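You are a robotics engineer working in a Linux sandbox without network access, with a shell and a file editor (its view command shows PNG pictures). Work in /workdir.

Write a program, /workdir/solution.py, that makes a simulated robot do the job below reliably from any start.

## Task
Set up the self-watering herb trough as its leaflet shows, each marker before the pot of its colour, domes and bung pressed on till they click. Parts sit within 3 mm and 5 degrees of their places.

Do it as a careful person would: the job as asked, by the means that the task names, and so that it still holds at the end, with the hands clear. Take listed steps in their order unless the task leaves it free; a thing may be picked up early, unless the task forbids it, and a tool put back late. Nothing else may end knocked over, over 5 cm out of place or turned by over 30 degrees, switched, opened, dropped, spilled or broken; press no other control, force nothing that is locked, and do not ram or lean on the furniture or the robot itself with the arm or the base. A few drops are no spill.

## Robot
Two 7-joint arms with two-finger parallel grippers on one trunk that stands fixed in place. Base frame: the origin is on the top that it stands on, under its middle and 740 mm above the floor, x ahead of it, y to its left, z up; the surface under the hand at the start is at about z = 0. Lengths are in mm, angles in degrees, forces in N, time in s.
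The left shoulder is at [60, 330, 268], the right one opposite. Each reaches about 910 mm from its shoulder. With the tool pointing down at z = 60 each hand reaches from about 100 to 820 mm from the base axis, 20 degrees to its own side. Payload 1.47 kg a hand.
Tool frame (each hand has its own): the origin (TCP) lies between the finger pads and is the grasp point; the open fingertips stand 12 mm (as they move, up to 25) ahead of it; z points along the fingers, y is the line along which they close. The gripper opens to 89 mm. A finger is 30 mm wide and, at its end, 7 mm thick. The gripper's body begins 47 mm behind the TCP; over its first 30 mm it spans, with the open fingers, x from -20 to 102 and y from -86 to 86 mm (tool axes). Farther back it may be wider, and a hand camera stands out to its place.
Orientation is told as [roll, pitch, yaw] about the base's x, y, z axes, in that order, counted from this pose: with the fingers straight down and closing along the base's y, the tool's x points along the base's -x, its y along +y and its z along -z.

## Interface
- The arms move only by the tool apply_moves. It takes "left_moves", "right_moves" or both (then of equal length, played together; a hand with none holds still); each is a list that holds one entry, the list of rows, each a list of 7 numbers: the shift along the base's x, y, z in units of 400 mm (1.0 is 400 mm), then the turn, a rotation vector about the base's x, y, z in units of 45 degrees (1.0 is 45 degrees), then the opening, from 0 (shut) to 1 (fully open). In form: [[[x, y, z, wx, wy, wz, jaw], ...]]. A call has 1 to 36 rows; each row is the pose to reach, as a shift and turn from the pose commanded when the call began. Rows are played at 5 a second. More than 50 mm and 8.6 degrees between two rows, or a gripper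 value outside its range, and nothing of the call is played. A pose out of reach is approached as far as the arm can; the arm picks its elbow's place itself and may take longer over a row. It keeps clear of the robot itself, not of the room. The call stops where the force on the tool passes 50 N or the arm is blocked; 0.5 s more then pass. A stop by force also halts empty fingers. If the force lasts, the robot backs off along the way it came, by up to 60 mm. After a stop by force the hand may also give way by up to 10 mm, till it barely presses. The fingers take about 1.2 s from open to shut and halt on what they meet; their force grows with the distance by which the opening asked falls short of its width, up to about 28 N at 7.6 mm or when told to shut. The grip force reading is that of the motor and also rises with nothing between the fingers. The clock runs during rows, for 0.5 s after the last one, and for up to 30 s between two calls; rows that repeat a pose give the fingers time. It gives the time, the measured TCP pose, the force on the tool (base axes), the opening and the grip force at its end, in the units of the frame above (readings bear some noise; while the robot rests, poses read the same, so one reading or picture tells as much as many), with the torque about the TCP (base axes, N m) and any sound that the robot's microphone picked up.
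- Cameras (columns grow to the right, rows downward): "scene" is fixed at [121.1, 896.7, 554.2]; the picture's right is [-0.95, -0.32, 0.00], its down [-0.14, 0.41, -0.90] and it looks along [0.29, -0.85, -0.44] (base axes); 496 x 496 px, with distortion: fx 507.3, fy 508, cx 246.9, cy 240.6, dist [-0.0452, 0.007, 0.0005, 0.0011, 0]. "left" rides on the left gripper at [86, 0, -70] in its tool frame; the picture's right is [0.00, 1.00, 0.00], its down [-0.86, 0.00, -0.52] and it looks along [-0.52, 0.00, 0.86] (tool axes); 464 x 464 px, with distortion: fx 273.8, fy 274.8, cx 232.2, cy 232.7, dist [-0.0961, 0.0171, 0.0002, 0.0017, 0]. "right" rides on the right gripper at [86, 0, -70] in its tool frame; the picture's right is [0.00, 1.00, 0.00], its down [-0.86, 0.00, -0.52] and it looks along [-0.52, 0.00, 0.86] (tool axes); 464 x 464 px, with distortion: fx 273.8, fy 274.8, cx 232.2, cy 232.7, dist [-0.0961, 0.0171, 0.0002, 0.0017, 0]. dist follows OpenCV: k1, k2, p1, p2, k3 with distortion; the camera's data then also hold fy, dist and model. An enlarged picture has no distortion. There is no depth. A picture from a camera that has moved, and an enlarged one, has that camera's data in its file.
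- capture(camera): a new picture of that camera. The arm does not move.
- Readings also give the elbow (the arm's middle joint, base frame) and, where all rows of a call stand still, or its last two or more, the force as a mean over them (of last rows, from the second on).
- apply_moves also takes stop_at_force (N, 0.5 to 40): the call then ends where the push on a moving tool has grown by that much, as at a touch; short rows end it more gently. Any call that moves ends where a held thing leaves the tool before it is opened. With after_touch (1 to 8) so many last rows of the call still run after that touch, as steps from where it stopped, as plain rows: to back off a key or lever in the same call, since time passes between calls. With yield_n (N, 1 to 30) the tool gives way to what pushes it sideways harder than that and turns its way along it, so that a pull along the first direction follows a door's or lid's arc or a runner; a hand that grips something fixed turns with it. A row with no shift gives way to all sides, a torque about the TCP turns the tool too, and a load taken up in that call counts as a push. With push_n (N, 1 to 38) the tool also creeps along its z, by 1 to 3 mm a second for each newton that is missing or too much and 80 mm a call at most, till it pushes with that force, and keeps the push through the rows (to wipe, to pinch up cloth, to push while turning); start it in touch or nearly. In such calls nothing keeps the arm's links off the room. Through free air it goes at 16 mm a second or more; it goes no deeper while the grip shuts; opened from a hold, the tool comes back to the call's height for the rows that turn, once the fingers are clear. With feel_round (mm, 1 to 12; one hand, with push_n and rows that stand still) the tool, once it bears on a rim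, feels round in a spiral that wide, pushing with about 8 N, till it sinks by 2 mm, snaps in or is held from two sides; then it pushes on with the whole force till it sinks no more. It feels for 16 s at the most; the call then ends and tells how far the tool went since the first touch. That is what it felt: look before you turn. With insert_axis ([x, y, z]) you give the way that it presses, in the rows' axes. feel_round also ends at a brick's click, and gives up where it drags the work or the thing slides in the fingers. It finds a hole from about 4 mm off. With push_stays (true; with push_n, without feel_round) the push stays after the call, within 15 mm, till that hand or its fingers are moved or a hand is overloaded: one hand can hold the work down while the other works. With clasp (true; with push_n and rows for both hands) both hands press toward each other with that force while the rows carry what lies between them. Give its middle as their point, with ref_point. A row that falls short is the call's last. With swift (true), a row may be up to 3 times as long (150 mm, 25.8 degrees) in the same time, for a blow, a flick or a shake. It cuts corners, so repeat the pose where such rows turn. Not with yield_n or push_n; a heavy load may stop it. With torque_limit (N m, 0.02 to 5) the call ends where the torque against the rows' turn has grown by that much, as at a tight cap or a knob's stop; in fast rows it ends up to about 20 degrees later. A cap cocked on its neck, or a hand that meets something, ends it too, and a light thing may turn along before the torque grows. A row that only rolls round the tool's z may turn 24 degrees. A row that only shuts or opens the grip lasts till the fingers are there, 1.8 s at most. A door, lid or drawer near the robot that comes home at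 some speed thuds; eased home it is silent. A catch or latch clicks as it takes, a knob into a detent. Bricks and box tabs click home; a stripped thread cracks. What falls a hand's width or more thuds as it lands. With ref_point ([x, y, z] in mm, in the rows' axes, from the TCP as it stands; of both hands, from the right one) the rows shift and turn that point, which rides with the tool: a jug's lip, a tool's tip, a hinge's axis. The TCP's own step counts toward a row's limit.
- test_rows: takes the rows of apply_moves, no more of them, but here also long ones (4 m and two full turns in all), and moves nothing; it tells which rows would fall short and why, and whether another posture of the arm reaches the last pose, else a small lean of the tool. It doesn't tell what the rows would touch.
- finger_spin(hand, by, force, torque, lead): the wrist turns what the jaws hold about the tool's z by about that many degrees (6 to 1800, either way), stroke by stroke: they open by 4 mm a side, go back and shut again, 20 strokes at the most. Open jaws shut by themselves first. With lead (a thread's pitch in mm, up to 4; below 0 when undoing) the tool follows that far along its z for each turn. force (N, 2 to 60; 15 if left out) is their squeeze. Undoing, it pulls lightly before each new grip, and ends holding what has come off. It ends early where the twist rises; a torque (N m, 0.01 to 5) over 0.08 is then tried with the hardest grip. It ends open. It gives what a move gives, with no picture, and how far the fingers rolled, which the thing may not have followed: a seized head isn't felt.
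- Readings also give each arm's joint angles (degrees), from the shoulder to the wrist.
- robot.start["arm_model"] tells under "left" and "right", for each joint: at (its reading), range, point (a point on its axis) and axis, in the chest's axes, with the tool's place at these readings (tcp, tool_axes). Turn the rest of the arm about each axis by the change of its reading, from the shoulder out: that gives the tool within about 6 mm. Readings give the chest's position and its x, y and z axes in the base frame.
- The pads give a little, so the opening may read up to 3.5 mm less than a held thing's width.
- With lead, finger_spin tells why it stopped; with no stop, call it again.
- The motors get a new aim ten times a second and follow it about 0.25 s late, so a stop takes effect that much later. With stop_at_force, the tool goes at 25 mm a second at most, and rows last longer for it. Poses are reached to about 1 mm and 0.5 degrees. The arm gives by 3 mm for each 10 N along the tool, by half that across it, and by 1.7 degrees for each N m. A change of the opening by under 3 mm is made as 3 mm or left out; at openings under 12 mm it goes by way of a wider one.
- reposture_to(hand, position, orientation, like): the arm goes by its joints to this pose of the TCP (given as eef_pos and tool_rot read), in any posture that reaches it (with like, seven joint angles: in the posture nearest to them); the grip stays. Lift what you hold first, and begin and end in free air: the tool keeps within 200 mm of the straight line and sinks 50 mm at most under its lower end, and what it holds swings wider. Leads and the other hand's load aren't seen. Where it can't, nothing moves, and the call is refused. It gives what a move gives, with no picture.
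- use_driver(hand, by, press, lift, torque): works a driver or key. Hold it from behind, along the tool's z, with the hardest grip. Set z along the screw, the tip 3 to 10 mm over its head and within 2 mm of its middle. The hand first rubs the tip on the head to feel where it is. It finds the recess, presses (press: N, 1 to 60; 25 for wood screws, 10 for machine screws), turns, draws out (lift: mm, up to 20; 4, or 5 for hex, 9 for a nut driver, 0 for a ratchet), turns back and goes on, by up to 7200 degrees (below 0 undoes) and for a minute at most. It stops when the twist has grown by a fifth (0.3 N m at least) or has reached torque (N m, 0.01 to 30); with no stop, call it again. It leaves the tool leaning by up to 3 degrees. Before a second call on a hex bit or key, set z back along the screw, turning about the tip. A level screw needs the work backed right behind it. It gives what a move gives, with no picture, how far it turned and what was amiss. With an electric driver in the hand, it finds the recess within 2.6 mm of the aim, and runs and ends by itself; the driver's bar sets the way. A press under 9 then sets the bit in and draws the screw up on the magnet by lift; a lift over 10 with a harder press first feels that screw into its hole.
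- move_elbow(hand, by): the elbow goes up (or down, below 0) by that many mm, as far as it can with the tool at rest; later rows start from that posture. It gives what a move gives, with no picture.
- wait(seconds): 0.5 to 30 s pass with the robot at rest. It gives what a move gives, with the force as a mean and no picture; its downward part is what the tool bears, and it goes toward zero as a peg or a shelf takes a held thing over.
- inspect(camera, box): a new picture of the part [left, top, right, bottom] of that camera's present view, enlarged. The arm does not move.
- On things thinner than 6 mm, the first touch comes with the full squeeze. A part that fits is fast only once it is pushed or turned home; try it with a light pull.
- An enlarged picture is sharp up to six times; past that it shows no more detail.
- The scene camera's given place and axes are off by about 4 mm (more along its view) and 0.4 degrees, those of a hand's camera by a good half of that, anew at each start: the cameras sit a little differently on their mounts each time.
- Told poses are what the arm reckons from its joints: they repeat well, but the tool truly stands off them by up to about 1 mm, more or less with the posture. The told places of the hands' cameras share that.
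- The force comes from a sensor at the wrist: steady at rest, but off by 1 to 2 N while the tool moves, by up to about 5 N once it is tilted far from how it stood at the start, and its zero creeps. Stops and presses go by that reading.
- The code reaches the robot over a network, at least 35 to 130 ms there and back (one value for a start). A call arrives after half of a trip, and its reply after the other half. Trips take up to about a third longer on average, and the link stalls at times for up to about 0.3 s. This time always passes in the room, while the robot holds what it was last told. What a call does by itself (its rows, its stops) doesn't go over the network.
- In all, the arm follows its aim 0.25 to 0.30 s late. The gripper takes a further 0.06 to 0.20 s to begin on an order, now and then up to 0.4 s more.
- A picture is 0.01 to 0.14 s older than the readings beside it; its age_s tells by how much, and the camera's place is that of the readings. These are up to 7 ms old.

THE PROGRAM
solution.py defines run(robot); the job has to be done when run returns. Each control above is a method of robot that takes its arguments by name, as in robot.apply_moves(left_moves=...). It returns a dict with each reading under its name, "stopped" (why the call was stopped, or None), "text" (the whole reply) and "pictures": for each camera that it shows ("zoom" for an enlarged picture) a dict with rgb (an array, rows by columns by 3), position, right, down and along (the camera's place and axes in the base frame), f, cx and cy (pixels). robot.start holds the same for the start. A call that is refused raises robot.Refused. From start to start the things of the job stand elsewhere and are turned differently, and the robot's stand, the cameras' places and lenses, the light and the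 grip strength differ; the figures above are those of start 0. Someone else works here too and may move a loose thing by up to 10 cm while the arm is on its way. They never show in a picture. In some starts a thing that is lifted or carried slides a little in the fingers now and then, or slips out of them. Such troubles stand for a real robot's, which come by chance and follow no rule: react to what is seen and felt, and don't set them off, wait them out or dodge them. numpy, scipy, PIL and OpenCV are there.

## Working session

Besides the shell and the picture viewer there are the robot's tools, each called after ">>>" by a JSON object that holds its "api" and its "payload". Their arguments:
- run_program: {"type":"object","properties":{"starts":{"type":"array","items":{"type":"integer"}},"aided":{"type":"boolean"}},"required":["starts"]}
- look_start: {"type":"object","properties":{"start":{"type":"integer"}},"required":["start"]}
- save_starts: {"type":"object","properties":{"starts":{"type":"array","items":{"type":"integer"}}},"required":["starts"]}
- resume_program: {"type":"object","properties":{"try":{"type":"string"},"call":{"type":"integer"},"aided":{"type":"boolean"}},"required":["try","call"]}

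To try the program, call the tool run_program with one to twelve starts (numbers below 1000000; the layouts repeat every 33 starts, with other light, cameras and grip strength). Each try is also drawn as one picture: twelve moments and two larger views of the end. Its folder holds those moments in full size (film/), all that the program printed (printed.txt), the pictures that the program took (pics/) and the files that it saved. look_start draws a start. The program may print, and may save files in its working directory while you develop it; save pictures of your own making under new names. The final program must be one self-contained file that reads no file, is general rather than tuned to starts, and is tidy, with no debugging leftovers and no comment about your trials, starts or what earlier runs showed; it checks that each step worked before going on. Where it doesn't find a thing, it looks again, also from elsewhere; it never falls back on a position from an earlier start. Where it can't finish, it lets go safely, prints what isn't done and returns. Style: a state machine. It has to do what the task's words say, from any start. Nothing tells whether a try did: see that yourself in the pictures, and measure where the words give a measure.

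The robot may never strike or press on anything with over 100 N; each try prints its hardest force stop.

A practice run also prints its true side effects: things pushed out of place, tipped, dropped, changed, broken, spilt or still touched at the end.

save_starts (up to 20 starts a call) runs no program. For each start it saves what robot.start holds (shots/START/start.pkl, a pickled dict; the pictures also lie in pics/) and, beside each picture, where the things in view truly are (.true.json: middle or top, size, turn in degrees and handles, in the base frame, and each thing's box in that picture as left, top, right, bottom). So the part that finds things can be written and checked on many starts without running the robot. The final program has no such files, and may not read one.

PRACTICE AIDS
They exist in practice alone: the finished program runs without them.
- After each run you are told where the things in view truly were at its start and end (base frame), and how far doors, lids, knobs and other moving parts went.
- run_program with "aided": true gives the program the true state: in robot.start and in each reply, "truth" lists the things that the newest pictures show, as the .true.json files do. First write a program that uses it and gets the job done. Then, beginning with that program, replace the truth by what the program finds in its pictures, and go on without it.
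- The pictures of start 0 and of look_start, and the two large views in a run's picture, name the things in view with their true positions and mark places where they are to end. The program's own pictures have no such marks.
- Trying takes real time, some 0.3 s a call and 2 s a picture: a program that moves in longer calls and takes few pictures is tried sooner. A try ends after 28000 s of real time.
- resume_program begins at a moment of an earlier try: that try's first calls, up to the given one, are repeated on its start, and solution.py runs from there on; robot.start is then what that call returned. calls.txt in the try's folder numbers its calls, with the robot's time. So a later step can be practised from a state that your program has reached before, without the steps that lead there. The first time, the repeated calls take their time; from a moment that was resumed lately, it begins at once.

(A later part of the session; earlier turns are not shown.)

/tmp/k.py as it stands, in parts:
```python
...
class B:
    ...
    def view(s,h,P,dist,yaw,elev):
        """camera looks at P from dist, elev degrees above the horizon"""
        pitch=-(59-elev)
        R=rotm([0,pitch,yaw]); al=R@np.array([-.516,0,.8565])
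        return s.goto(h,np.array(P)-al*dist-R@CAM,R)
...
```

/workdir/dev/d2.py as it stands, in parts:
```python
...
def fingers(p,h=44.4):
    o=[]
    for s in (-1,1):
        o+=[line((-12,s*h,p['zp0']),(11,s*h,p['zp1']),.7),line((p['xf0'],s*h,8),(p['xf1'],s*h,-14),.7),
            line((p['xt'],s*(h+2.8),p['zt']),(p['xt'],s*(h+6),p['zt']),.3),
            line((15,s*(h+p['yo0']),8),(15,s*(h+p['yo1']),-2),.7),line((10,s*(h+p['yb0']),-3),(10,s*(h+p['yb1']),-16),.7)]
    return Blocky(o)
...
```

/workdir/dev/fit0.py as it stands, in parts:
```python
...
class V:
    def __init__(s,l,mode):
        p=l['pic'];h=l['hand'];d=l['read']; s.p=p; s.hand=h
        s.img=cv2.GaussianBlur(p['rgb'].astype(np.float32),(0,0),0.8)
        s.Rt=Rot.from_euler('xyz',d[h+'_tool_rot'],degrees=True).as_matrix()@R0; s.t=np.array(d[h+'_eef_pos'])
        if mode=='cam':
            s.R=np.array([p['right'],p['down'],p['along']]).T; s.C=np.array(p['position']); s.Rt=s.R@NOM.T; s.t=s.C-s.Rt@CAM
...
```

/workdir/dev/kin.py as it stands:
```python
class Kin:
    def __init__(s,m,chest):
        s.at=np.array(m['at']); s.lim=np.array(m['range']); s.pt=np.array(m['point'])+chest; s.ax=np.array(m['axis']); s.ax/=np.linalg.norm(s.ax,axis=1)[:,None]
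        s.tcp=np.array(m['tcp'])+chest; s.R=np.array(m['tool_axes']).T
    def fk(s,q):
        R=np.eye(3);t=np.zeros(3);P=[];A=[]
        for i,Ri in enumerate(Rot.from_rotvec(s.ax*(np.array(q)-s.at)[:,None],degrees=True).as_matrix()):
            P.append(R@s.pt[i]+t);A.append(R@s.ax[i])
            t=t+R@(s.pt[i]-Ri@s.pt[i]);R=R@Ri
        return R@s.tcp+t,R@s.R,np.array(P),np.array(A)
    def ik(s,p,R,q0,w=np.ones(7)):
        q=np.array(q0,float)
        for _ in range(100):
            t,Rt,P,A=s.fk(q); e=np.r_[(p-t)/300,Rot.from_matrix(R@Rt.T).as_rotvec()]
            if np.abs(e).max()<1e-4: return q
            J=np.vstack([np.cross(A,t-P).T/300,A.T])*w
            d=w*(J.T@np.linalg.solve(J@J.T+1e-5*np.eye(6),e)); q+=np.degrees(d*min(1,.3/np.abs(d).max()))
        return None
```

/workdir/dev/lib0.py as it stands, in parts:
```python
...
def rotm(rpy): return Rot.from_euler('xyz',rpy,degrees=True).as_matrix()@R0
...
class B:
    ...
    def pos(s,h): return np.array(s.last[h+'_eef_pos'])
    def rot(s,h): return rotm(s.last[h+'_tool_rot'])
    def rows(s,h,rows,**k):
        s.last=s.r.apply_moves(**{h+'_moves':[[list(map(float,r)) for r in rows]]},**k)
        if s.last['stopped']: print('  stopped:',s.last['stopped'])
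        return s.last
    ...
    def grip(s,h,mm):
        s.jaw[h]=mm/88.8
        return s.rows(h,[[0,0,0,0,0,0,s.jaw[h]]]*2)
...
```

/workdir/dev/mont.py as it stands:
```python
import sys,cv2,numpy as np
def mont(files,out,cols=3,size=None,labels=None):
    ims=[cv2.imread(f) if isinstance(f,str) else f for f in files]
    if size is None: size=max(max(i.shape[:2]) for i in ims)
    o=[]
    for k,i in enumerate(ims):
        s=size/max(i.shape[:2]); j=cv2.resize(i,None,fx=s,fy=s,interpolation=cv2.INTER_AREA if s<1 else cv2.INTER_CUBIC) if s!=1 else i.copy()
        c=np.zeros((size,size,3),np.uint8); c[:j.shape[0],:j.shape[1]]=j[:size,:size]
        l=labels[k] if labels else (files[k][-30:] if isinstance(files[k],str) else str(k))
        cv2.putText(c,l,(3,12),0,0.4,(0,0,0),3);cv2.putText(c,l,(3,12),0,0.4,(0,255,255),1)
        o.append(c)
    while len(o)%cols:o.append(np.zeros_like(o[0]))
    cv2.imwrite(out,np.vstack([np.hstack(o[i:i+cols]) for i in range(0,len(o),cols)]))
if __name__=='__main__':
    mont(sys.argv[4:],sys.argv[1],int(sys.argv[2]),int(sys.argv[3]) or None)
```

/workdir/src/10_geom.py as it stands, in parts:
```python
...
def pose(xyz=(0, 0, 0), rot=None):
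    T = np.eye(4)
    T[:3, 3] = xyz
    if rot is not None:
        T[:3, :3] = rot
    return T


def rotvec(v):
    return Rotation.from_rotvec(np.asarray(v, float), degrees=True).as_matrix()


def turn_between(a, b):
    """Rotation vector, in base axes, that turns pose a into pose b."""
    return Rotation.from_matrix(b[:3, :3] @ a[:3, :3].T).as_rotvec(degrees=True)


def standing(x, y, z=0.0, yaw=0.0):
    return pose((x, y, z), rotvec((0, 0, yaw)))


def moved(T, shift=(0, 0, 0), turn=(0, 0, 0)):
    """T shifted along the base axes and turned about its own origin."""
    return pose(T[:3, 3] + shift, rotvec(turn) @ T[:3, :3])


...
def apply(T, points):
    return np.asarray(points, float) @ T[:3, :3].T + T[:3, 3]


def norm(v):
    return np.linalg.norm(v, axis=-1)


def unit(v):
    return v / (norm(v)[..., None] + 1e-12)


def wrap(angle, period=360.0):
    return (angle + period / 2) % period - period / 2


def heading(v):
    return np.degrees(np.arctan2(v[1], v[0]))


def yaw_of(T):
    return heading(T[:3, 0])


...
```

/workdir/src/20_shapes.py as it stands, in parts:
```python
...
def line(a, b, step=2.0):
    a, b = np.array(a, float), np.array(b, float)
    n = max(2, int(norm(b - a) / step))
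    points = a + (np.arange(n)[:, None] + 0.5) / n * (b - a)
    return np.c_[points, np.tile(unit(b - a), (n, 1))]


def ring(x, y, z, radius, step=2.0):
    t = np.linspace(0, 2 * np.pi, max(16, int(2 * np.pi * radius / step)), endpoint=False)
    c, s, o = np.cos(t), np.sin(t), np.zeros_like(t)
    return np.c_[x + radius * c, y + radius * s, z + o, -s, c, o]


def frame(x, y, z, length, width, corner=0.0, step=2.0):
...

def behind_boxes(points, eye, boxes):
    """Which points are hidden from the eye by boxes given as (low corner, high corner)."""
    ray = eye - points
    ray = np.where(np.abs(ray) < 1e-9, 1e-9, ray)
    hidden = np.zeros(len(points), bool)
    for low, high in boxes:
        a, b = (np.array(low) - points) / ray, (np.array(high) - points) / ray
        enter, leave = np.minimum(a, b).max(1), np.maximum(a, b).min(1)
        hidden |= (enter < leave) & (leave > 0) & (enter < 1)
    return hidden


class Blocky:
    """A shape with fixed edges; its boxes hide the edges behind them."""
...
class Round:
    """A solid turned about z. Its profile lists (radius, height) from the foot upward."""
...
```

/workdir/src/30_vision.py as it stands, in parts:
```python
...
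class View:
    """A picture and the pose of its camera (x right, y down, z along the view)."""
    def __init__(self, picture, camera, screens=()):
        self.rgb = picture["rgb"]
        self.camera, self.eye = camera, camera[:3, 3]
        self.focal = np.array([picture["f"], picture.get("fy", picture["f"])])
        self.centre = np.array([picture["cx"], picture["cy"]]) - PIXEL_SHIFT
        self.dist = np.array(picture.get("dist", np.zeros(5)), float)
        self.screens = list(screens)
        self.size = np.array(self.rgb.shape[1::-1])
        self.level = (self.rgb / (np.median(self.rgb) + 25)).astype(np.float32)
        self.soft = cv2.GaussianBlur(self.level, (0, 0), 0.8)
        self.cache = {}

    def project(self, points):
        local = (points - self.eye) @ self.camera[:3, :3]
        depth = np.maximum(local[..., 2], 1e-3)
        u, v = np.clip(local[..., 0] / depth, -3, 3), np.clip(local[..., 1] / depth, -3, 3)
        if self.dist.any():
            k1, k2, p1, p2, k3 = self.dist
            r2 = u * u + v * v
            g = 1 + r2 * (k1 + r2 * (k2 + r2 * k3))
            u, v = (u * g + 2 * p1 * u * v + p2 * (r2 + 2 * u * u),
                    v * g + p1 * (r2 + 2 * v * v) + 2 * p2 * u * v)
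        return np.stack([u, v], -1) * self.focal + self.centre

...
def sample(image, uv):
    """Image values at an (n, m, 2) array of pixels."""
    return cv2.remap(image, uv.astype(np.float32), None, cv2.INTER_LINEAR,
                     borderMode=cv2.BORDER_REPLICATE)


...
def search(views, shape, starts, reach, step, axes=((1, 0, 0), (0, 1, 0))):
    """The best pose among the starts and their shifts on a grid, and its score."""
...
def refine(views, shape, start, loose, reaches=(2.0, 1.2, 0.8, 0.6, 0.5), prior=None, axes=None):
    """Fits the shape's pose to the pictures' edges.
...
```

```bash
cd /workdir; cat > /tmp/main.py <<'E'
def run(robot):
    b=B(robot); h='right'; base=np.array([60,-330.])
    K=Kin(robot.start['arm_model'][h],np.array(robot.start['chest position']))
    def P(r,be,z): return np.r_[base+r*np.array([np.cos(np.radians(be)),np.sin(np.radians(be))]),z]
    def rep(p,rpy,like):
        try:
            b.last=robot.reposture_to(hand=h,position=list(map(float,p)),orientation=list(map(float,rpy)),like=list(map(float,like))); print('  ok',b.last['clock'],b.last[h+'_joint angles'],b.last['stopped']); return True
        except robot.Refused as e: print('  refused',str(e)[:200]); return False
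    def test(p,R):
        d=p-b.pos(h); w=Rot.from_matrix(R@b.rot(h).T).as_rotvec(degrees=True)
        return robot.test_rows(right_moves=[[[*map(float,d/400),*map(float,w/45),.5]]])['text']
    be=-50
    rep(P(330,be,200),[0,0,be+180-360*(be>0)],[be,-20,0,110,0,90,0])
    b.grip(h,44)
    msgs=set()
    for rel in (180,135,90):
      for z in (35,80,130,180,260):
        row=[]
        for lean in (0,10,20,30,40):
            R=rotm([0,0,be+rel])
            t=np.array([-np.sin(np.radians(be)),np.cos(np.radians(be)),0])
            R=Rot.from_rotvec(t*lean,degrees=True).as_matrix()@R
            lo,hi=60,280
            for _ in range(5):
                m=(lo+hi)/2; x=test(P(m,be,z),R)
                if 'every row' in x: hi=m
                else: lo=m; msgs.add(''.join(c for c in x if not c.isdigit())[:330])
            row.append(round(hi))
        print(rel,z,row)
    for m in list(msgs)[:8]: print('-',m)
    for r in (180,150,126):
        q=K.ik(P(r,be,90),rotm([0,0,be+180]),[be+30,-10,-20,160,165,-30,-150],w=np.array([1,1,1,1,0,1,1])); print(r,q)
        if rep(P(r,be,90),[0,0,be+180],q):
            for z in (35,150,200): print('   ',z,test(P(r,be,z),b.rot(h))[:150])
E
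cat dev/lib0.py dev/kin.py /tmp/main.py > solution.py
```

```text
(no output)
```

>>> {"api": "run_program", "payload": {"starts": [0]}}

```text
start 0: the program ran to its end; ended at 36 s after 389 calls; force stops 0; side effects: none; picture: runs/010_start0/film.png
truly, at the start (base frame, mm): stoneware trough middle [341.0, 26.0, 27.0], turned -91.0 degrees; trough deck middle [480.0, 25.0, 10.0], turned -90.0 degrees; wick stick middle [181.0, 304.0, 39.0], turned -82.0 degrees; basil seedling pot middle [440.0, 335.0, 38.0], turned 117.0 degrees; basil marker middle [202.0, -347.0, 29.0], turned -78.0 degrees; wick stick middle [188.0, 254.0, 39.0], turned -82.0 degrees; mint seedling pot middle [567.0, 421.0, 38.0], turned -94.0 degrees; mint marker middle [170.0, -190.0, 29.0], turned -78.0 degrees; wick stick middle [195.0, 205.0, 39.0], turned -82.0 degrees; thyme seedling pot middle [193.0, 14.0, 38.0], turned 31.0 degrees; thyme marker middle [186.0, -268.0, 29.0], turned -78.0 degrees; level float middle [202.0, 155.0, 48.0], turned -82.0 degrees; seedling dome middle [339.0, -506.0, 32.0], turned -49.0 degrees; seedling dome middle [289.0, -384.0, 32.0], turned 27.0 degrees; seedling dome middle [568.0, -304.0, 32.0], turned -156.0 degrees; filler bung middle [425.0, -175.0, 11.0], turned -22.0 degrees
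truly, at the end (base frame, mm): stoneware trough middle [341.0, 26.0, 27.0], turned -91.0 degrees; trough deck middle [480.0, 25.0, 10.0], turned -90.0 degrees; wick stick middle [181.0, 304.0, 39.0], turned -82.0 degrees; basil seedling pot middle [440.0, 335.0, 38.0], turned 117.0 degrees; basil marker middle [202.0, -347.0, 29.0], turned -78.0 degrees; wick stick middle [188.0, 254.0, 39.0], turned -82.0 degrees; mint seedling pot middle [567.0, 421.0, 38.0], turned -94.0 degrees; mint marker middle [170.0, -190.0, 29.0], turned -78.0 degrees; wick stick middle [195.0, 205.0, 39.0], turned -82.0 degrees; thyme seedling pot middle [193.0, 14.0, 38.0], turned 31.0 degrees; thyme marker middle [186.0, -268.0, 29.0], turned -78.0 degrees; level float middle [202.0, 155.0, 48.0], turned -82.0 degrees; seedling dome middle [339.0, -506.0, 32.0], turned -49.0 degrees; seedling dome middle [289.0, -384.0, 32.0], turned 27.0 degrees; seedling dome middle [568.0, -304.0, 32.0], turned -156.0 degrees; filler bung middle [425.0, -175.0, 11.0], turned -22.0 degrees
no clear posture reaches the last pose from here; it does with the tool turned by [-., -., .] degrees about the base axes)
- right hand would fall short: row  (row : the arm would meet the robot's body; short by . mm and . degrees; another posture of the arm reaches the last pose)
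- right hand would fall short: row  (row : the arm would meet the robot's body; short by . mm and . degrees; no clear posture reaches the last pose from here; it does with the tool turned by [., -., -.] degrees about the base axes)
- right hand would fall short: row  (row : the arm would meet the robot's body; short by . mm and . degrees; no clear posture reaches the last pose from here; it does with the tool turned by [., -., .] degrees about the base axes)
- right hand would fall short: row  (row : the arm would meet the robot's body; short by . mm and . degrees; no clear posture reaches the last pose from here; it does with the tool turned by [-., ., .] degrees about the base axes)
- right hand would fall short: row  (row : joint ,  at its end ( is at the shoulder); short by . mm and . degrees; no clear posture reaches the last pose from here)
- right hand would fall short: row  (row : the arm would meet the robot's body; short by . mm and . degrees; no clear posture reaches the last pose from here)
- right hand would fall short: row  (row : joint  at its end ( is at the shoulder); short by . mm and . degrees; another posture of the arm reaches the last pose)
180 [  -7.06  -15.89  -35.39  156.25  165.    -37.77 -159.45]
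  ok 33.4 [-3.3, -17.0, -38.5, 156.5, 163.1, -38.1, -157.1] None
    35 every row is in reach
    150 every row is in reach
    200 every row is in reach
150 [ -15.2   -21.56  -26.05  161.95  165.    -38.55 -157.82]
  ok 34.6 [-10.9, -22.7, -29.4, 162.3, 162.6, -38.9, -154.6] None
    35 every row is in reach
    150 every row is in reach
    200 every row is in reach
126 [ -18.33  -27.03  -21.45  166.43  165.    -39.94 -156.02]
  ok 35.7 [-12.4, -28.6, -25.4, 166.9, 161.8, -40.6, -151.0] None
    35 right hand would fall short: row 1 (row 1: the arm would meet the robot's body; short by 50.0 mm and 0.0 degrees; no clear posture reaches the last po
    150 right hand would fall short: row 1 (row 1: the arm would meet the robot's body; short by 29.0 mm and 0.0 degrees; no clear posture reaches the last po
    200 right hand would fall short: row 1 (row 1: the arm would meet the robot's body; short by 78.0 mm and 0.0 degrees; no clear posture reaches the last po
```

```bash
cd /workdir; head -17 runs/010_start0/printed.txt | cut -c1-200
```

```text
  ok 3.5 [-50.7, -26.0, 0.6, 146.7, 0.4, 59.1, -0.5] None
180 35 [170, 129, 94, 101, 101]
180 80 [149, 108, 101, 101, 108]
180 130 [129, 108, 94, 94, 101]
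180 180 [129, 115, 94, 94, 88]
180 260 [88, 88, 88, 94, 94]
135 35 [170, 136, 115, 115, 115]
135 80 [149, 108, 115, 115, 115]
135 130 [122, 108, 108, 108, 108]
135 180 [122, 108, 101, 101, 101]
135 260 [108, 94, 101, 101, 101]
90 35 [177, 136, 122, 122, 115]
90 80 [149, 136, 122, 115, 115]
90 130 [142, 129, 115, 115, 108]
90 180 [136, 122, 115, 108, 108]
90 260 [122, 108, 108, 108, 108]
- right hand would fall short: row  (row : the arm would meet the robot's body; short by . mm and . degrees; no clear posture reaches the last pose from here; it does with the tool turned by [-., -., 
```

View /workdir/runs/010_start0/film.png

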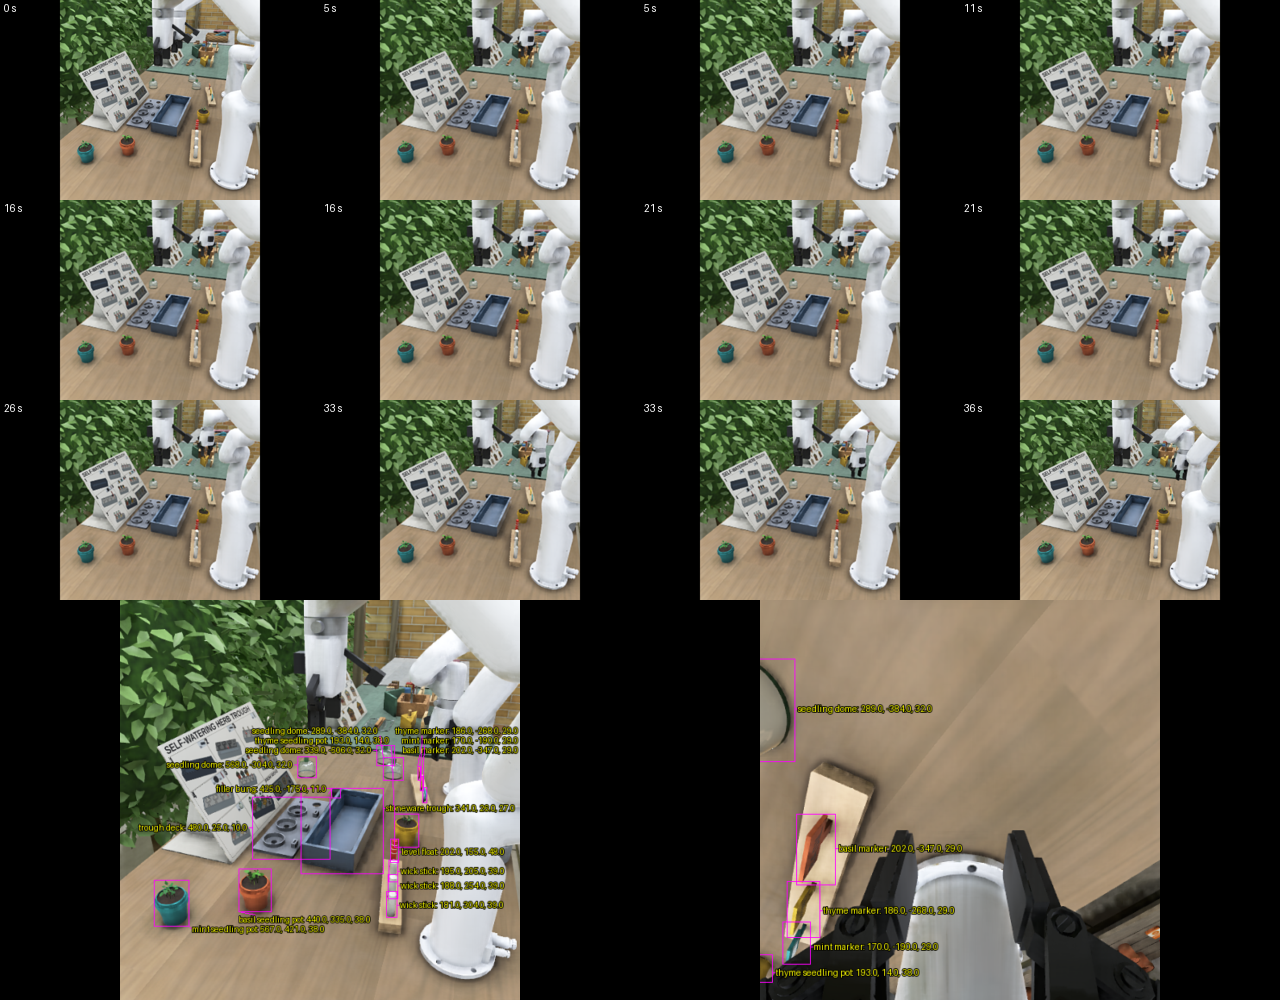

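```bash
cd /workdir
cat > /tmp/a.py <<'E'
import sys; sys.path.insert(0,'/workdir/dev')
from dv import *
L=pickle.load(open('runs/005_start0/log.pkl','rb'))
print({k:v for k,v in L[0]['pic'].items() if k!='rgb'}); print({k:v for k,v in L[1]['pic'].items() if k!='rgb'})
for w,zs in ((5,(6,7,8,9)),(10,(11,12,13)),(15,(16,17,18)),(24,(25,)),(28,(29,30))):
  for z in zs:
    a=View(L[w]['pic'],np.eye(4)); b=View(L[z]['pic'],np.eye(4))
    g=np.stack(np.meshgrid(np.arange(464),np.arange(464)),-1).astype(float)
    P=np.dstack([(g-b.centre)/b.focal,np.ones((464,464))])
    W=sample(cv2.cvtColor(a.rgb,7).astype(np.float32),a.project(P)); k=b.focal[0]/a.focal[0]
    Z=cv2.GaussianBlur(cv2.cvtColor(b.rgb,7).astype(np.float32),(0,0),.7*k)
    cc,M=cv2.findTransformECC(Z,W,np.eye(2,3,dtype=np.float32),cv2.MOTION_TRANSLATION)
    print(z,round(k,2),M[:,2]/k,round(cc,3),np.abs(np.array(L[w]['pic']['along'])-L[z]['pic']['along']).max())
E
python /tmp/a.py
```

```text
{'position': array([384.5,  24.7, 317.8]), 'right': array([0., 1., 0.]), 'down': array([ 1.  , -0.  ,  0.09]), 'along': array([ 0.09,  0.  , -1.  ]), 'f': 273.8, 'cx': 232.2, 'cy': 232.7, 'fy': 274.8, 'dist': array([-0.1 ,  0.02,  0.  ,  0.  ,  0.  ]), 'model': 'radial', 'age_s': 0.019}
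{'position': array([384.3,  24.6, 317.6]), 'right': array([0., 1., 0.]), 'down': array([ 1.  , -0.  ,  0.09]), 'along': array([ 0.09,  0.  , -1.  ]), 'f': 777.0, 'cx': 401.0, 'cy': 55.0, 'age_s': 0.023}
6 3.12 [-0.1  -0.43] 0.981 0.00020000000000003348
7 3.12 [ 0.09 -0.43] 0.983 0.00040000000000001146
8 2.13 [-0.02 -0.09] 0.985 0.0005999999999999894
9 2.15 [ 0.31 -0.17] 0.987 0.0008000000000000229
11 2.76 [-0.04 -0.15] 0.974 0.0006999999999999784
12 3.29 [-0.51  0.08] 0.961 0.0007000000000000339
13 1.95 [-0.16  0.84] 0.979 0.0007000000000000339
16 2.88 [-0.35 -0.33] 0.971 0.00030000000000000165
17 2.74 [-0.33 -0.48] 0.969 0.0005000000000000004
18 2.48 [-0.25 -0.24] 0.992 0.0006000000000000033
25 5.38 [-0.52 -0.61] 0.974 9.999999999998899e-05
29 5.09 [-0.46 -0.26] 0.966 9.99999999999994e-05
30 5.63 [-0.31 -0.24] 0.939 9.99999999999994e-05
```

```bash
cd /workdir; sed -i 's/ - PIXEL_SHIFT/ - 0.5/' src/30_vision.py; sed -i '/^PIXEL_SHIFT/d' dev/dv.py; python dev/d1.py; python dev/d2.py; python dev/d3.py
```

```text
40 40
{'dz': 7.9, 'bx': 115.94, 'by': -20.92, 'br': 12.27, 'fx': 117.92, 'fy': 27.03, 'fr': 6.23, 'cx': -23.97, 'pitch': 77.95, 'cy': 14.06, 'cz': 17.93, 'wr': 7.23, 'cro': 27.04, 'cri': 24.66, 'sy': -39.9, 'sl': 22.12, 'sw': 12.17, 'il': 12.48, 'iw': 3.45} med 0.086
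{'il': 291.66, 'iw': 105.68, 'lz': 39.85, 'll': 277.75, 'lw': 91.64} med 0.08
1.6720237004792715 1.433212175692633
(0, 'left') 10 [ -0.81  -0.31   0.1   -0.06  -0.12  -0.13 340.58  26.   -90.86 479.76  24.4  -90.09] 0.17
(0, 'right') 10 [  0.13  -0.8    7.42  -0.04  -0.1   -0.07 340.67  26.84 -90.49 479.92  26.09 -89.71] 0.16
(3, 'left') 10 [ -1.17  -1.95  -0.22  -0.06   0.22   0.03 339.26  83.03 -90.79 481.12  73.96 -89.88] 0.4
(3, 'right') 10 [ -0.99  -0.44   1.11   0.03   0.06   0.03 336.65  83.72 -90.88 478.49  74.38 -89.98] 0.17
(10, 'left') 10 [   0.97    1.22    4.59   -0.22    0.05    0.05  332.23 -115.21  -85.14  479.44 -123.81  -89.79] 0.25
(10, 'right') 10 [  -0.09   -0.56    0.4     0.08    0.04    0.07  333.84 -113.69  -85.56  480.99 -123.42  -90.23] 0.36
(17, 'left') 10 [ -2.1   -0.89   1.68  -0.13  -0.35  -0.12 328.51  51.59 -93.93 480.93  23.77 -90.34] 0.23
(17, 'right') 10 [ -0.16   1.14  -1.29  -0.09   0.01   0.08 328.55  51.2  -93.24 481.33  25.12 -89.66] 0.2
{'zp0': 11.62, 'zp1': 11.67, 'xf0': -14.39, 'xf1': -14.45, 'xt': 14.0, 'zt': 13.01, 'yo0': 7.85, 'yo1': 7.86, 'yb0': 12.46, 'yb1': 12.56} med 0.126
(0, 'left') [ 0.02 -0.08 -0.01] 0.9904761904761905
(0, 'right') [-0.07 -0.02 -0.89] 0.984375
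(3, 'left') [ 0.13 -0.09  0.62] 0.9666666666666667
(3, 'right') [-0.02 -0.   -0.1 ] 1.0
(10, 'left') [-0.03 -0.26  0.11] 0.9856459330143541
(10, 'right') [ 0.36 -0.37 -0.34] 0.9333333333333333
(17, 'left') [ 0.02 -0.45  0.05] 0.8238095238095238
(17, 'right') [0.08 0.07 0.1 ] 0.8857142857142857
{'zp0': 11.62, 'zp1': 11.72, 'xf0': -14.56, 'xf1': -14.55, 'xt': 14.0, 'zt': 12.78, 'yo0': 7.69, 'yo1': 7.72, 'yb0': 12.34, 'yb1': 12.44} med 0.015
(0, 'left') [ 0.2  -0.05 -0.01] [0.09 0.09 0.04]
(0, 'right') [ 0.13 -0.28 -0.28] [ 0.2   0.23 -0.47]
(3, 'left') [ 0.3  -0.16  0.58] [ 0.03 -0.09 -0.17]
(3, 'right') [ 0.17 -0.08 -0.12] [-0.13  0.1  -0.15]
(10, 'left') [ 0.15 -0.22  0.11] [0.1  0.35 0.02]
(10, 'right') [ 0.52 -0.3  -0.4 ] [-0.09  0.03  0.2 ]
(17, 'left') [ 0.2  -0.25 -0.1 ] [0.05 0.15 0.43]
(17, 'right') [ 0.26 -0.1   0.04] [-0.07  0.13 -0.39]
[ 426.  -174.5    0. ] 0.5780632957560174
{'r0': 10.63, 'r1': 12.0, 'z1': 7.88, 'r2': 16.01, 'z2': 19.91, 'r3': 14.0} med 0.031
[ 426.17 -174.49    0.  ]
[ 571. -303.    0.] 0.3077740802763083
{'kr': 7.84, 'kz0': 47.88, 'kz1': 61.0, 'kt': 6.51, 'r0': 30.44, 'z0': 3.84, 'r1': 29.88, 'z1': 37.17, 'r2': 24.06, 'z2': 43.01} med 0.125
[ 569.89 -303.16    0.  ]
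[441.  334.5   0. ] 0.6068908801757364
{'r0': 22.36, 'r1': 25.97, 'z1': 38.9, 'r2': 30.02, 'z2': 46.91, 'r3': 26.98, 'r4': 27.01, 'z3': 52.9, 'r5': 24.54} med 0.068
[440.3  334.59   0.  ]
```

```bash
cd /workdir; cat > src/40_parts.py <<'E'
# ---------------------------------------------------------------- the kit
# Each frame lies under the middle of the part's foot. The deck's x points to the bung's end.

HERBS = ("basil", "mint", "thyme")
STATIONS = (-102.0, -24.0, 54.0)
LEDGE, RIM, PLATE, FLOOR, IN_HOLDER = 40.0, 53.0, 8.0, 5.0, 5.0
POT_ROW, MARKER_ROW, FLOAT_HOLE, BUNG_HOLE = 14.0, -40.0, (118.0, 27.0), (116.0, -21.0)


def deck_shape():
    edges = [frame(0, 0, PLATE, 290, 104, 5, 3), ring(*BUNG_HOLE, PLATE, 12.25, 1.5),
             ring(*FLOAT_HOLE, PLATE, 6.25, 1.5)]
    for x in STATIONS:
        edges += [ring(x, POT_ROW, PLATE, 7.25), ring(x, POT_ROW, 18, 27, 3),
                  ring(x, POT_ROW, 18, 24.7, 3), frame(x, MARKER_ROW, 20, 22.1, 12.1, 2, 1.5),
                  frame(x, MARKER_ROW, 20, 12.5, 3.5, 0.6, 1.5)]
    return Blocky(edges, [((-145, -52, 0), (145, 52, PLATE))])


def trough_shape():
    edges = [frame(0, 0, RIM, 308, 122, 5, 4), frame(0, 0, RIM, 291.6, 105.6, 3, 4),
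             frame(0, 0, LEDGE, 277.7, 91.7, 3, 6)]
    walls = [((-154, y - 4.1, 0), (154, y + 4.1, RIM)) for y in (-56.9, 56.9)]
    walls += [((x - 4.1, -61, 0), (x + 4.1, 61, RIM)) for x in (-149.9, 149.9)]
    return Blocky(edges, walls)


def marker_shape():
    edges = []
    for y in (-1.5, 1.5):
        edges.append(line((-23, y, 48), (23, y, 48), 1))
        for s in (-1, 1):
            edges += [line((s * 23, y, 28), (s * 23, y, 48), 1),
                      line((s * 6, y, 28), (s * 23, y, 28), 1),
                      line((s * 6, y, 6), (s * 6, y, 28), 1)]
    return Blocky(edges, [((-23, -1.5, 28), (23, 1.5, 48)), ((-6, -1.5, 0), (6, 1.5, 29))])


def stick_shape(radius, length):
    return Round([(radius - 1.5, 0), (radius, 1.5), (radius, length - 1.5), (radius - 1.5, length)],
                 step=1.0)


@dataclass
class Kind:
    name: str
    shape: object
    size: tuple        # half length, half width, corner radius, height
    width: float       # between the pads
    hold: tuple        # where the fingertips go
    travel: float      # from the first touch to the seat
    period: float = 0  # the turn after which it looks the same; 0 if it is round
    clicks: bool = False


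TROUGH = Kind("trough", trough_shape(), (154, 61, 5, RIM), 0, (), 0, 180)
DECK = Kind("deck", deck_shape(), (145, 52, 5, 20), 54, (STATIONS[1], POT_ROW, 9.5), 13, 360)
WICK = Kind("wick", stick_shape(7, 67), (7, 7, 7, 67), 14, (0, 0, 53), 43)
FLOAT = Kind("float", stick_shape(6, 85), (6, 6, 6, 85), 12, (0, 0, 63), 43)
BUNG = Kind("bung", Round([(10.6, 0), (12, 1.5), (12, 8), (16, 8), (16, 20), (14, 22)], step=1.0),
            (16, 16, 16, 22), 32, (0, 0, 11), 8, clicks=True)
POT = Kind("pot", Round([(22.3, 0), (26, 39), (30, 39), (30, 47), (27, 47), (27, 53)], [(24.5, 53)]),
           (30, 30, 30, 76), 60, (0, 0, 31), 24)
MARKER = Kind("marker", marker_shape(), (23, 1.5, 0, 48), 46, (0, 0, 29), 12, 180)
DOME = Kind("dome", Round([(7.9, 48), (7.9, 61.5), (6.5, 63)], [(30.5, 0), (30.5, 4), (24, 43)],
                          [((7.9, 48), (7.9, 61.5)), ((30.2, 4), (29.9, 37))]),
            (31, 31, 31, 63), 16, (0, 0, 50), 6, clicks=True)


@dataclass(eq=False)
class Part:
    kind: Kind
    pose: np.ndarray
    herb: str = ""
    seated: bool = False


@dataclass(eq=False)
class Step:
    """One part to put in; its seat is told in the deck's frame (the deck's in the trough's)."""
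    kind: Kind
    seat: np.ndarray
    herb: str = ""
    part: Part = None
    tries: int = 0

    def __str__(self):
        return f"{self.herb} {self.kind.name}".strip()


def leaflet_steps():
    herbs = list(zip(STATIONS, HERBS))
    return ([Step(DECK, standing(0, 0, LEDGE))]
            + [Step(WICK, standing(x, POT_ROW, FLOOR - LEDGE)) for x in STATIONS]
            + [Step(FLOAT, standing(*FLOAT_HOLE, FLOOR - LEDGE)), Step(BUNG, standing(*BUNG_HOLE))]
            + [Step(POT, standing(x, POT_ROW, PLATE), herb) for x, herb in herbs]
            + [Step(MARKER, standing(x, MARKER_ROW, PLATE), herb) for x, herb in herbs]
            + [Step(DOME, standing(x, POT_ROW, PLATE + 47)) for x in STATIONS])


E
cat > src/50_arm.py <<'E'
# ---------------------------------------------------------------- arms

JAW = 88.8
DOWN = np.diag([1.0, -1.0, -1.0])
MOUNT = pose((85.6, 0, -69.8), rotvec((0, -31.12, 0)) @ rotvec((0, 0, 90)))
UPPER_ARM, FOREARM, WRIST_OUT, WRIST_BACK = 297.7, 351.2, 76.0, 247.0


def fingertip(opening):
    """How far the fingertips stand ahead of the TCP."""
    return np.sqrt(55 ** 2 - (opening / 2 - 8) ** 2) - 29.5


def finger_boxes(opening):
    """Fingers and their links, in the tool's frame."""
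    h, tip = opening / 2, fingertip(opening)
    sides = [(15, h, h + 8, tip - 11, tip), (15, h, h + 13, tip - 44, tip - 11),
             (19, h, h + 30, tip - 62, tip - 40), (20, 0, h + 42, -100, tip - 62)]
    return [((-x, min(s * a, s * b), low), (x, max(s * a, s * b), high))
            for x, a, b, low, high in sides for s in (-1, 1)]


def finger_edges():
    """The edges of the open fingers that the hand's camera sees."""
    edges = []
    for s in (-1, 1):
        h = s * JAW / 2
        edges += [line((-12, h, 11.65), (11, h, 11.7), 0.7),
                  line((-14.4, h, 8), (-14.4, h, -14), 0.7),
                  line((14.1, h + s * 2.8, 12.8), (14.1, h + s * 6, 12.8), 0.3),
                  line((15.1, h + s * 7.7, 8), (15.1, h + s * 7.7, -2), 0.7),
                  line((10.1, h + s * 12.35, -3), (10.1, h + s * 12.45, -16), 0.7)]
    return Blocky(edges)


def ramp(value, easy, hard):
    """0 on the easy side, 1 at the hard limit, and prohibitive past it."""
    t = np.maximum((value - easy) / (hard - easy), 0)
    return np.where(t > 1, 100 * t, t * t)


def between(a, b, step):
    """Poses along the straight way from a to b."""
    shift, turn = b[:3, 3] - a[:3, 3], turn_between(a, b)
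    n = int(max(1, np.ceil(norm(shift) / step), np.ceil(norm(turn) / 7.5)))
    return [moved(a, shift * k / n, turn * k / n) for k in range(1, n + 1)]


class Link:
    """The robot and its latest readings."""

    def __init__(self, robot):
        self.robot, self.last = robot, robot.start

    def call(self, control, **arguments):
        self.last = getattr(self.robot, control)(**arguments)
        return self.last


class Arm:
    def __init__(self, link, name):
        start = link.robot.start
        self.link, self.name, self.side = link, name, 1 if name == "left" else -1
        self.shoulder = (np.array(start["chest position"])
                         + start["arm_model"][name]["point"][0] @ np.array(start["chest axes"]))
        self.lens = View(start["pictures"][name], MOUNT)
        self.mount, self.jaw = MOUNT, JAW

    def read(self, what):
        return np.array(self.link.last[f"{self.name}_{what}"], float)

    @property
    def tool(self):
        turn = Rotation.from_euler("xyz", self.read("tool_rot"), degrees=True).as_matrix()
        return pose(self.read("eef_pos"), turn @ np.diag([-1.0, 1.0, -1.0]))

    # reach

    def posture(self, T):
        """Joint angles with the elbow up, and the wrist's distance from the shoulder."""
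        axis = T[:3, 2]
        flange = T[:3, 3] - WRIST_BACK * axis - self.shoulder
        forearm = unit(flange * (1, 1, 0))
        for _ in range(4):
            out = unit(forearm - (forearm @ axis) * axis)
            wrist = flange - WRIST_OUT * out
            span = norm(wrist)
            d = np.clip(span, 130, UPPER_ARM + FOREARM - 1)
            lift = np.arccos((UPPER_ARM ** 2 + d * d - FOREARM ** 2) / (2 * UPPER_ARM * d))
            fold = np.arccos((UPPER_ARM ** 2 + FOREARM ** 2 - d * d) / (2 * UPPER_ARM * FOREARM))
            q2 = 79.8 - np.degrees(lift + np.arcsin(wrist[2] / span))
            q4 = 202.9 - np.degrees(fold)
            slope = np.radians(q2 + q4)
            forearm = np.sin(slope) * unit(wrist * (1, 1, 0)) + np.cos(slope) * UP
        swing = np.degrees(np.arctan2(out @ T[:3, 1], out @ T[:3, 0]))
        q6 = np.degrees(np.arccos(np.clip(forearm @ axis, -1, 1)))
        return np.array([-self.side * heading(wrist), q2, 0, q4, 0, q6, self.side * swing]), span

    def strain(self, T):
        """How near the pose takes the arm to the ends of its joints."""
        joints, span = self.posture(T)
        return float(2 * ramp(span, 175, 105) + 2 * ramp(span, 590, 645)
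                     + 2 * ramp(abs(joints[6]), 120, 170) + ramp(joints[5], 25, 10))

    def polar(self, T):
        """Radius, bearing, and the camera's side counted from outward."""
        arm = T[:2, 3] - self.shoulder[:2]
        joint = self.side * self.posture(T)[0][6]
        return np.array([norm(arm), heading(arm), joint + wrap(yaw_of(T) - heading(arm) - joint)])

    def at(self, radius, bearing, swing, z, tilt=DOWN):
        spot = self.shoulder + rotvec((0, 0, bearing))[:, 0] * radius
        return pose((*spot[:2], z), rotvec((0, 0, bearing + swing)) @ tilt)

    def route(self, start, end, height, pull):
        """Up, round the shoulder (drawn in by pull half way), and down."""
        a, b = self.polar(start), self.polar(end)
        tilts = [pose(rot=rotvec((0, 0, -yaw_of(T))) @ T[:3, :3]) for T in (start, end)]
        lean = turn_between(*tilts)
        way = [start]
        for t in np.linspace(0, 1, 41):
            radius, bearing, swing = a + t * (b - a)
            radius = max(radius - pull * np.sin(np.pi * t), min(a[0], b[0], 300))
            way.append(self.at(radius, bearing, swing, height, rotvec(lean * t) @ tilts[0][:3, :3]))
        kept = [start, way[1]]
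        for T, after in zip(way[2:], way[3:]):
            if len(between(kept[-1], after, 45)) > 1:
                kept.append(T)
        kept += [way[-1], end]
        return [T for p, q in zip(kept, kept[1:]) for T in between(p, q, 45)]

    # moves

    def play(self, poses, settle=2, **options):
        """Goes through the poses; returns why it was stopped, if it was."""
        poses = list(poses) + [poses[-1]] * settle
        while poses:
            start, rows = self.tool, []
            while poses and len(rows) < 36 and norm(turn_between(start, poses[0])) < 165:
                T = poses.pop(0)
                rows.append([*((T[:3, 3] - start[:3, 3]) / 400).tolist(),
                             *(turn_between(start, T) / 45).tolist(), self.jaw / JAW])
            stopped = self.link.call("apply_moves", **{f"{self.name}_moves": [rows]}, **options)["stopped"]
            if stopped:
                return stopped
        return None

    def move(self, T, step=40.0, **options):
        return self.play(between(self.tool, T, step), **options)

    def grip(self, opening):
        self.jaw = float(np.clip(opening, 0, JAW))
        self.play([self.tool])
        return float(self.read("opening"))

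    def reposture(self, T):
        """Goes by the joints to the pose, elbow up."""
        turn = Rotation.from_matrix(T[:3, :3] @ np.diag([-1.0, 1.0, -1.0]))
        try:
            self.link.call("reposture_to", hand=self.name, position=T[:3, 3].tolist(),
                           orientation=turn.as_euler("xyz", degrees=True).tolist(),
                           like=self.posture(T)[0].tolist())
        except self.link.robot.Refused:
            return False
        return True

    # pictures

    def look(self, points=None, screens=()):
        """The whole view of the hand's camera, or the part of it round the points enlarged."""
        tool, robot = self.tool, self.link.robot
        screens = [(Blocky([np.zeros((0, 6))], finger_boxes(float(self.read("opening")))), tool), *screens]
        if points is None:
            return View(robot.capture(camera=self.name)["pictures"][self.name], tool @ self.mount, screens)
        uv = self.lens.project(apply(MOUNT @ inv(tool @ self.mount), points))
        uv, full = np.clip(uv, 0, self.lens.size), self.lens.size.min()
        half = np.clip(np.ptp(uv, axis=0).max() / 2, full / 12, full / 2)
        middle = np.clip((uv.min(0) + uv.max(0)) / 2, half, self.lens.size - half)
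        box = np.r_[middle - half, middle + half].round().astype(int).tolist()
        return View(robot.inspect(camera=self.name, box=box)["pictures"]["zoom"], tool @ self.mount, screens)

    def calibrate(self):
        """Finds where the camera sits from its view of the open fingers."""
        shape, tool = finger_edges(), self.tool
        views = [self.look(apply(tool, box_points((-22, y - 16, -24), (22, y + 16, 20), 50)))
                 for y in (-50, 50)]
        views = [view.seen_from(MOUNT) for view in views]
        starts = [pose(MOUNT[:3, 2] * along) for along in range(-9, 10)]
        T, _ = search(views, shape, starts, 4, 0.5, MOUNT[:3, :2].T)
        T, share = refine(views, shape, T, (3, 3, 3, 0.15, 0.15, 0.15), (1, 0.7, 0.5, 0.3))
        if share > 0.7:
            self.mount = inv(T) @ MOUNT
        return share > 0.7


E
python - <<'E'
import re
p='/workdir/src/20_shapes.py'; s=open(p).read()
s=s.replace('''def behind_boxes(''','''def box_points(low, high, step):
    """A grid of points through a box."""
    ticks = [np.linspace(a, b, int(np.ceil((b - a) / step)) + 1) for a, b in zip(low, high)]
    return np.array(list(itertools.product(*ticks)))


def behind_boxes(''',1); open(p,'w').write(s)
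p='/workdir/src/30_vision.py'; s=open(p).read()
s=s.replace('''        self.rgb = picture["rgb"]
''','''        self.picture, self.rgb = picture, picture["rgb"]
''',1).replace('''    def project(self''','''    def seen_from(self, camera):
        return View(self.picture, camera)

    def project(self''',1); open(p,'w').write(s)
E
cat > /tmp/a.py <<'E'
import sys; sys.path.insert(0,'/workdir/dev')
from dv import *
print(np.abs(NOM-MOUNT).max())
Rot=Rotation; exec(open('dev/kin.py').read())
d=pickle.load(open('shots/0/start.pkl','rb'))
class R: start=d
for h in ('left','right'):
    A=Arm(Link(R),h); K=Kin(d['arm_model'][h],np.array(d['chest position']))
    for r,b,s,z,l in ((330,-50,0,200,0),(150,20,30,60,20),(400,30,100,100,20),(650,-40,-150,200,10),(250,0,-90,80,20),(700,10,10,100,-12)):
        T=A.at(r,b,s,z,rotvec((0,l,0))@DOWN); q,span=A.posture(T)
        print(h,q,round(span),K.ik(T[:3,3],T[:3,:3],q,np.array([1,1,0,1,1,1,1])),A.polar(T),round(A.strain(T),2))
print([round(fingertip(w),1) for w in (0,14,32,46,60,76,88.8)])
E
python /tmp/a.py
```

```text
2.2204460492503136e-16
left [ 50.   -25.84   0.   146.41   0.    59.43  -0.  ] 311 [ 49.98 -25.78   0.   146.44   0.01  59.34  -0.02] [330. -50.  -0.] 0.0
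left [-29.05 -32.5    0.   175.32   0.    56.25  14.75] 163 [-29.14 -32.43   0.   175.35   8.44  56.14  14.98] [150.  20.  30.] 0.06
left [-37.94  -0.59   0.   142.04   0.    42.05  68.1 ] 332 [-37.96  -0.54   0.   142.09  30.75  41.96  68.32] [400.  30. 100.] 0.0
left [  41.61   30.11    0.     82.89    0.     58.61 -145.58] 563 [  41.61   30.18    0.     82.87   -6.12   58.55 -145.57] [ 650.  -40. -150.] 0.52
left [ 12.95 -24.37   0.   167.9    0.    44.75 -54.7 ] 202 [ 13.09 -24.28   0.   167.95 -28.28  44.67 -55.16] [250.   0. -90.] 0.0
left [-9.46 44.49  0.   77.15  0.   46.59 12.39] 578 [-9.46 44.57  0.   77.12 -3.   46.54 12.39] [700.  10.  10.] 0.0
right [-50.   -25.84   0.   146.41   0.    59.43  -0.  ] 311 [-49.99 -25.79   0.   146.46  -0.    59.33   0.01] [330. -50.   0.] 0.0
right [ 29.05 -32.5    0.   175.32   0.    56.25 -14.75] 163 [ 29.17 -32.46   0.   175.38  -8.42  56.15 -14.96] [150.  20.  30.] 0.06
right [ 37.94  -0.59   0.   142.04   0.    42.05 -68.1 ] 332 [ 37.98  -0.54   0.   142.1  -30.74  41.96 -68.3 ] [400.  30. 100.] 0.0
right [-41.61  30.11   0.    82.89   0.    58.61 145.58] 563 [-41.61  30.18   0.    82.89   6.12  58.54 145.57] [ 650.  -40. -150.] 0.52
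right [-12.95 -24.37   0.   167.9    0.    44.75  54.7 ] 202 [-13.07 -24.31   0.   167.98  28.29  44.66  55.18] [250.   0. -90.] 0.0
right [  9.46  44.49   0.    77.15   0.    46.59 -12.39] 578 [  9.46  44.54   0.    77.18   3.    46.51 -12.38] [700.  10.  10.] 0.0
[np.float64(24.9), np.float64(25.5), np.float64(24.9), np.float64(23.4), np.float64(20.9), np.float64(16.6), np.float64(11.7)]
```

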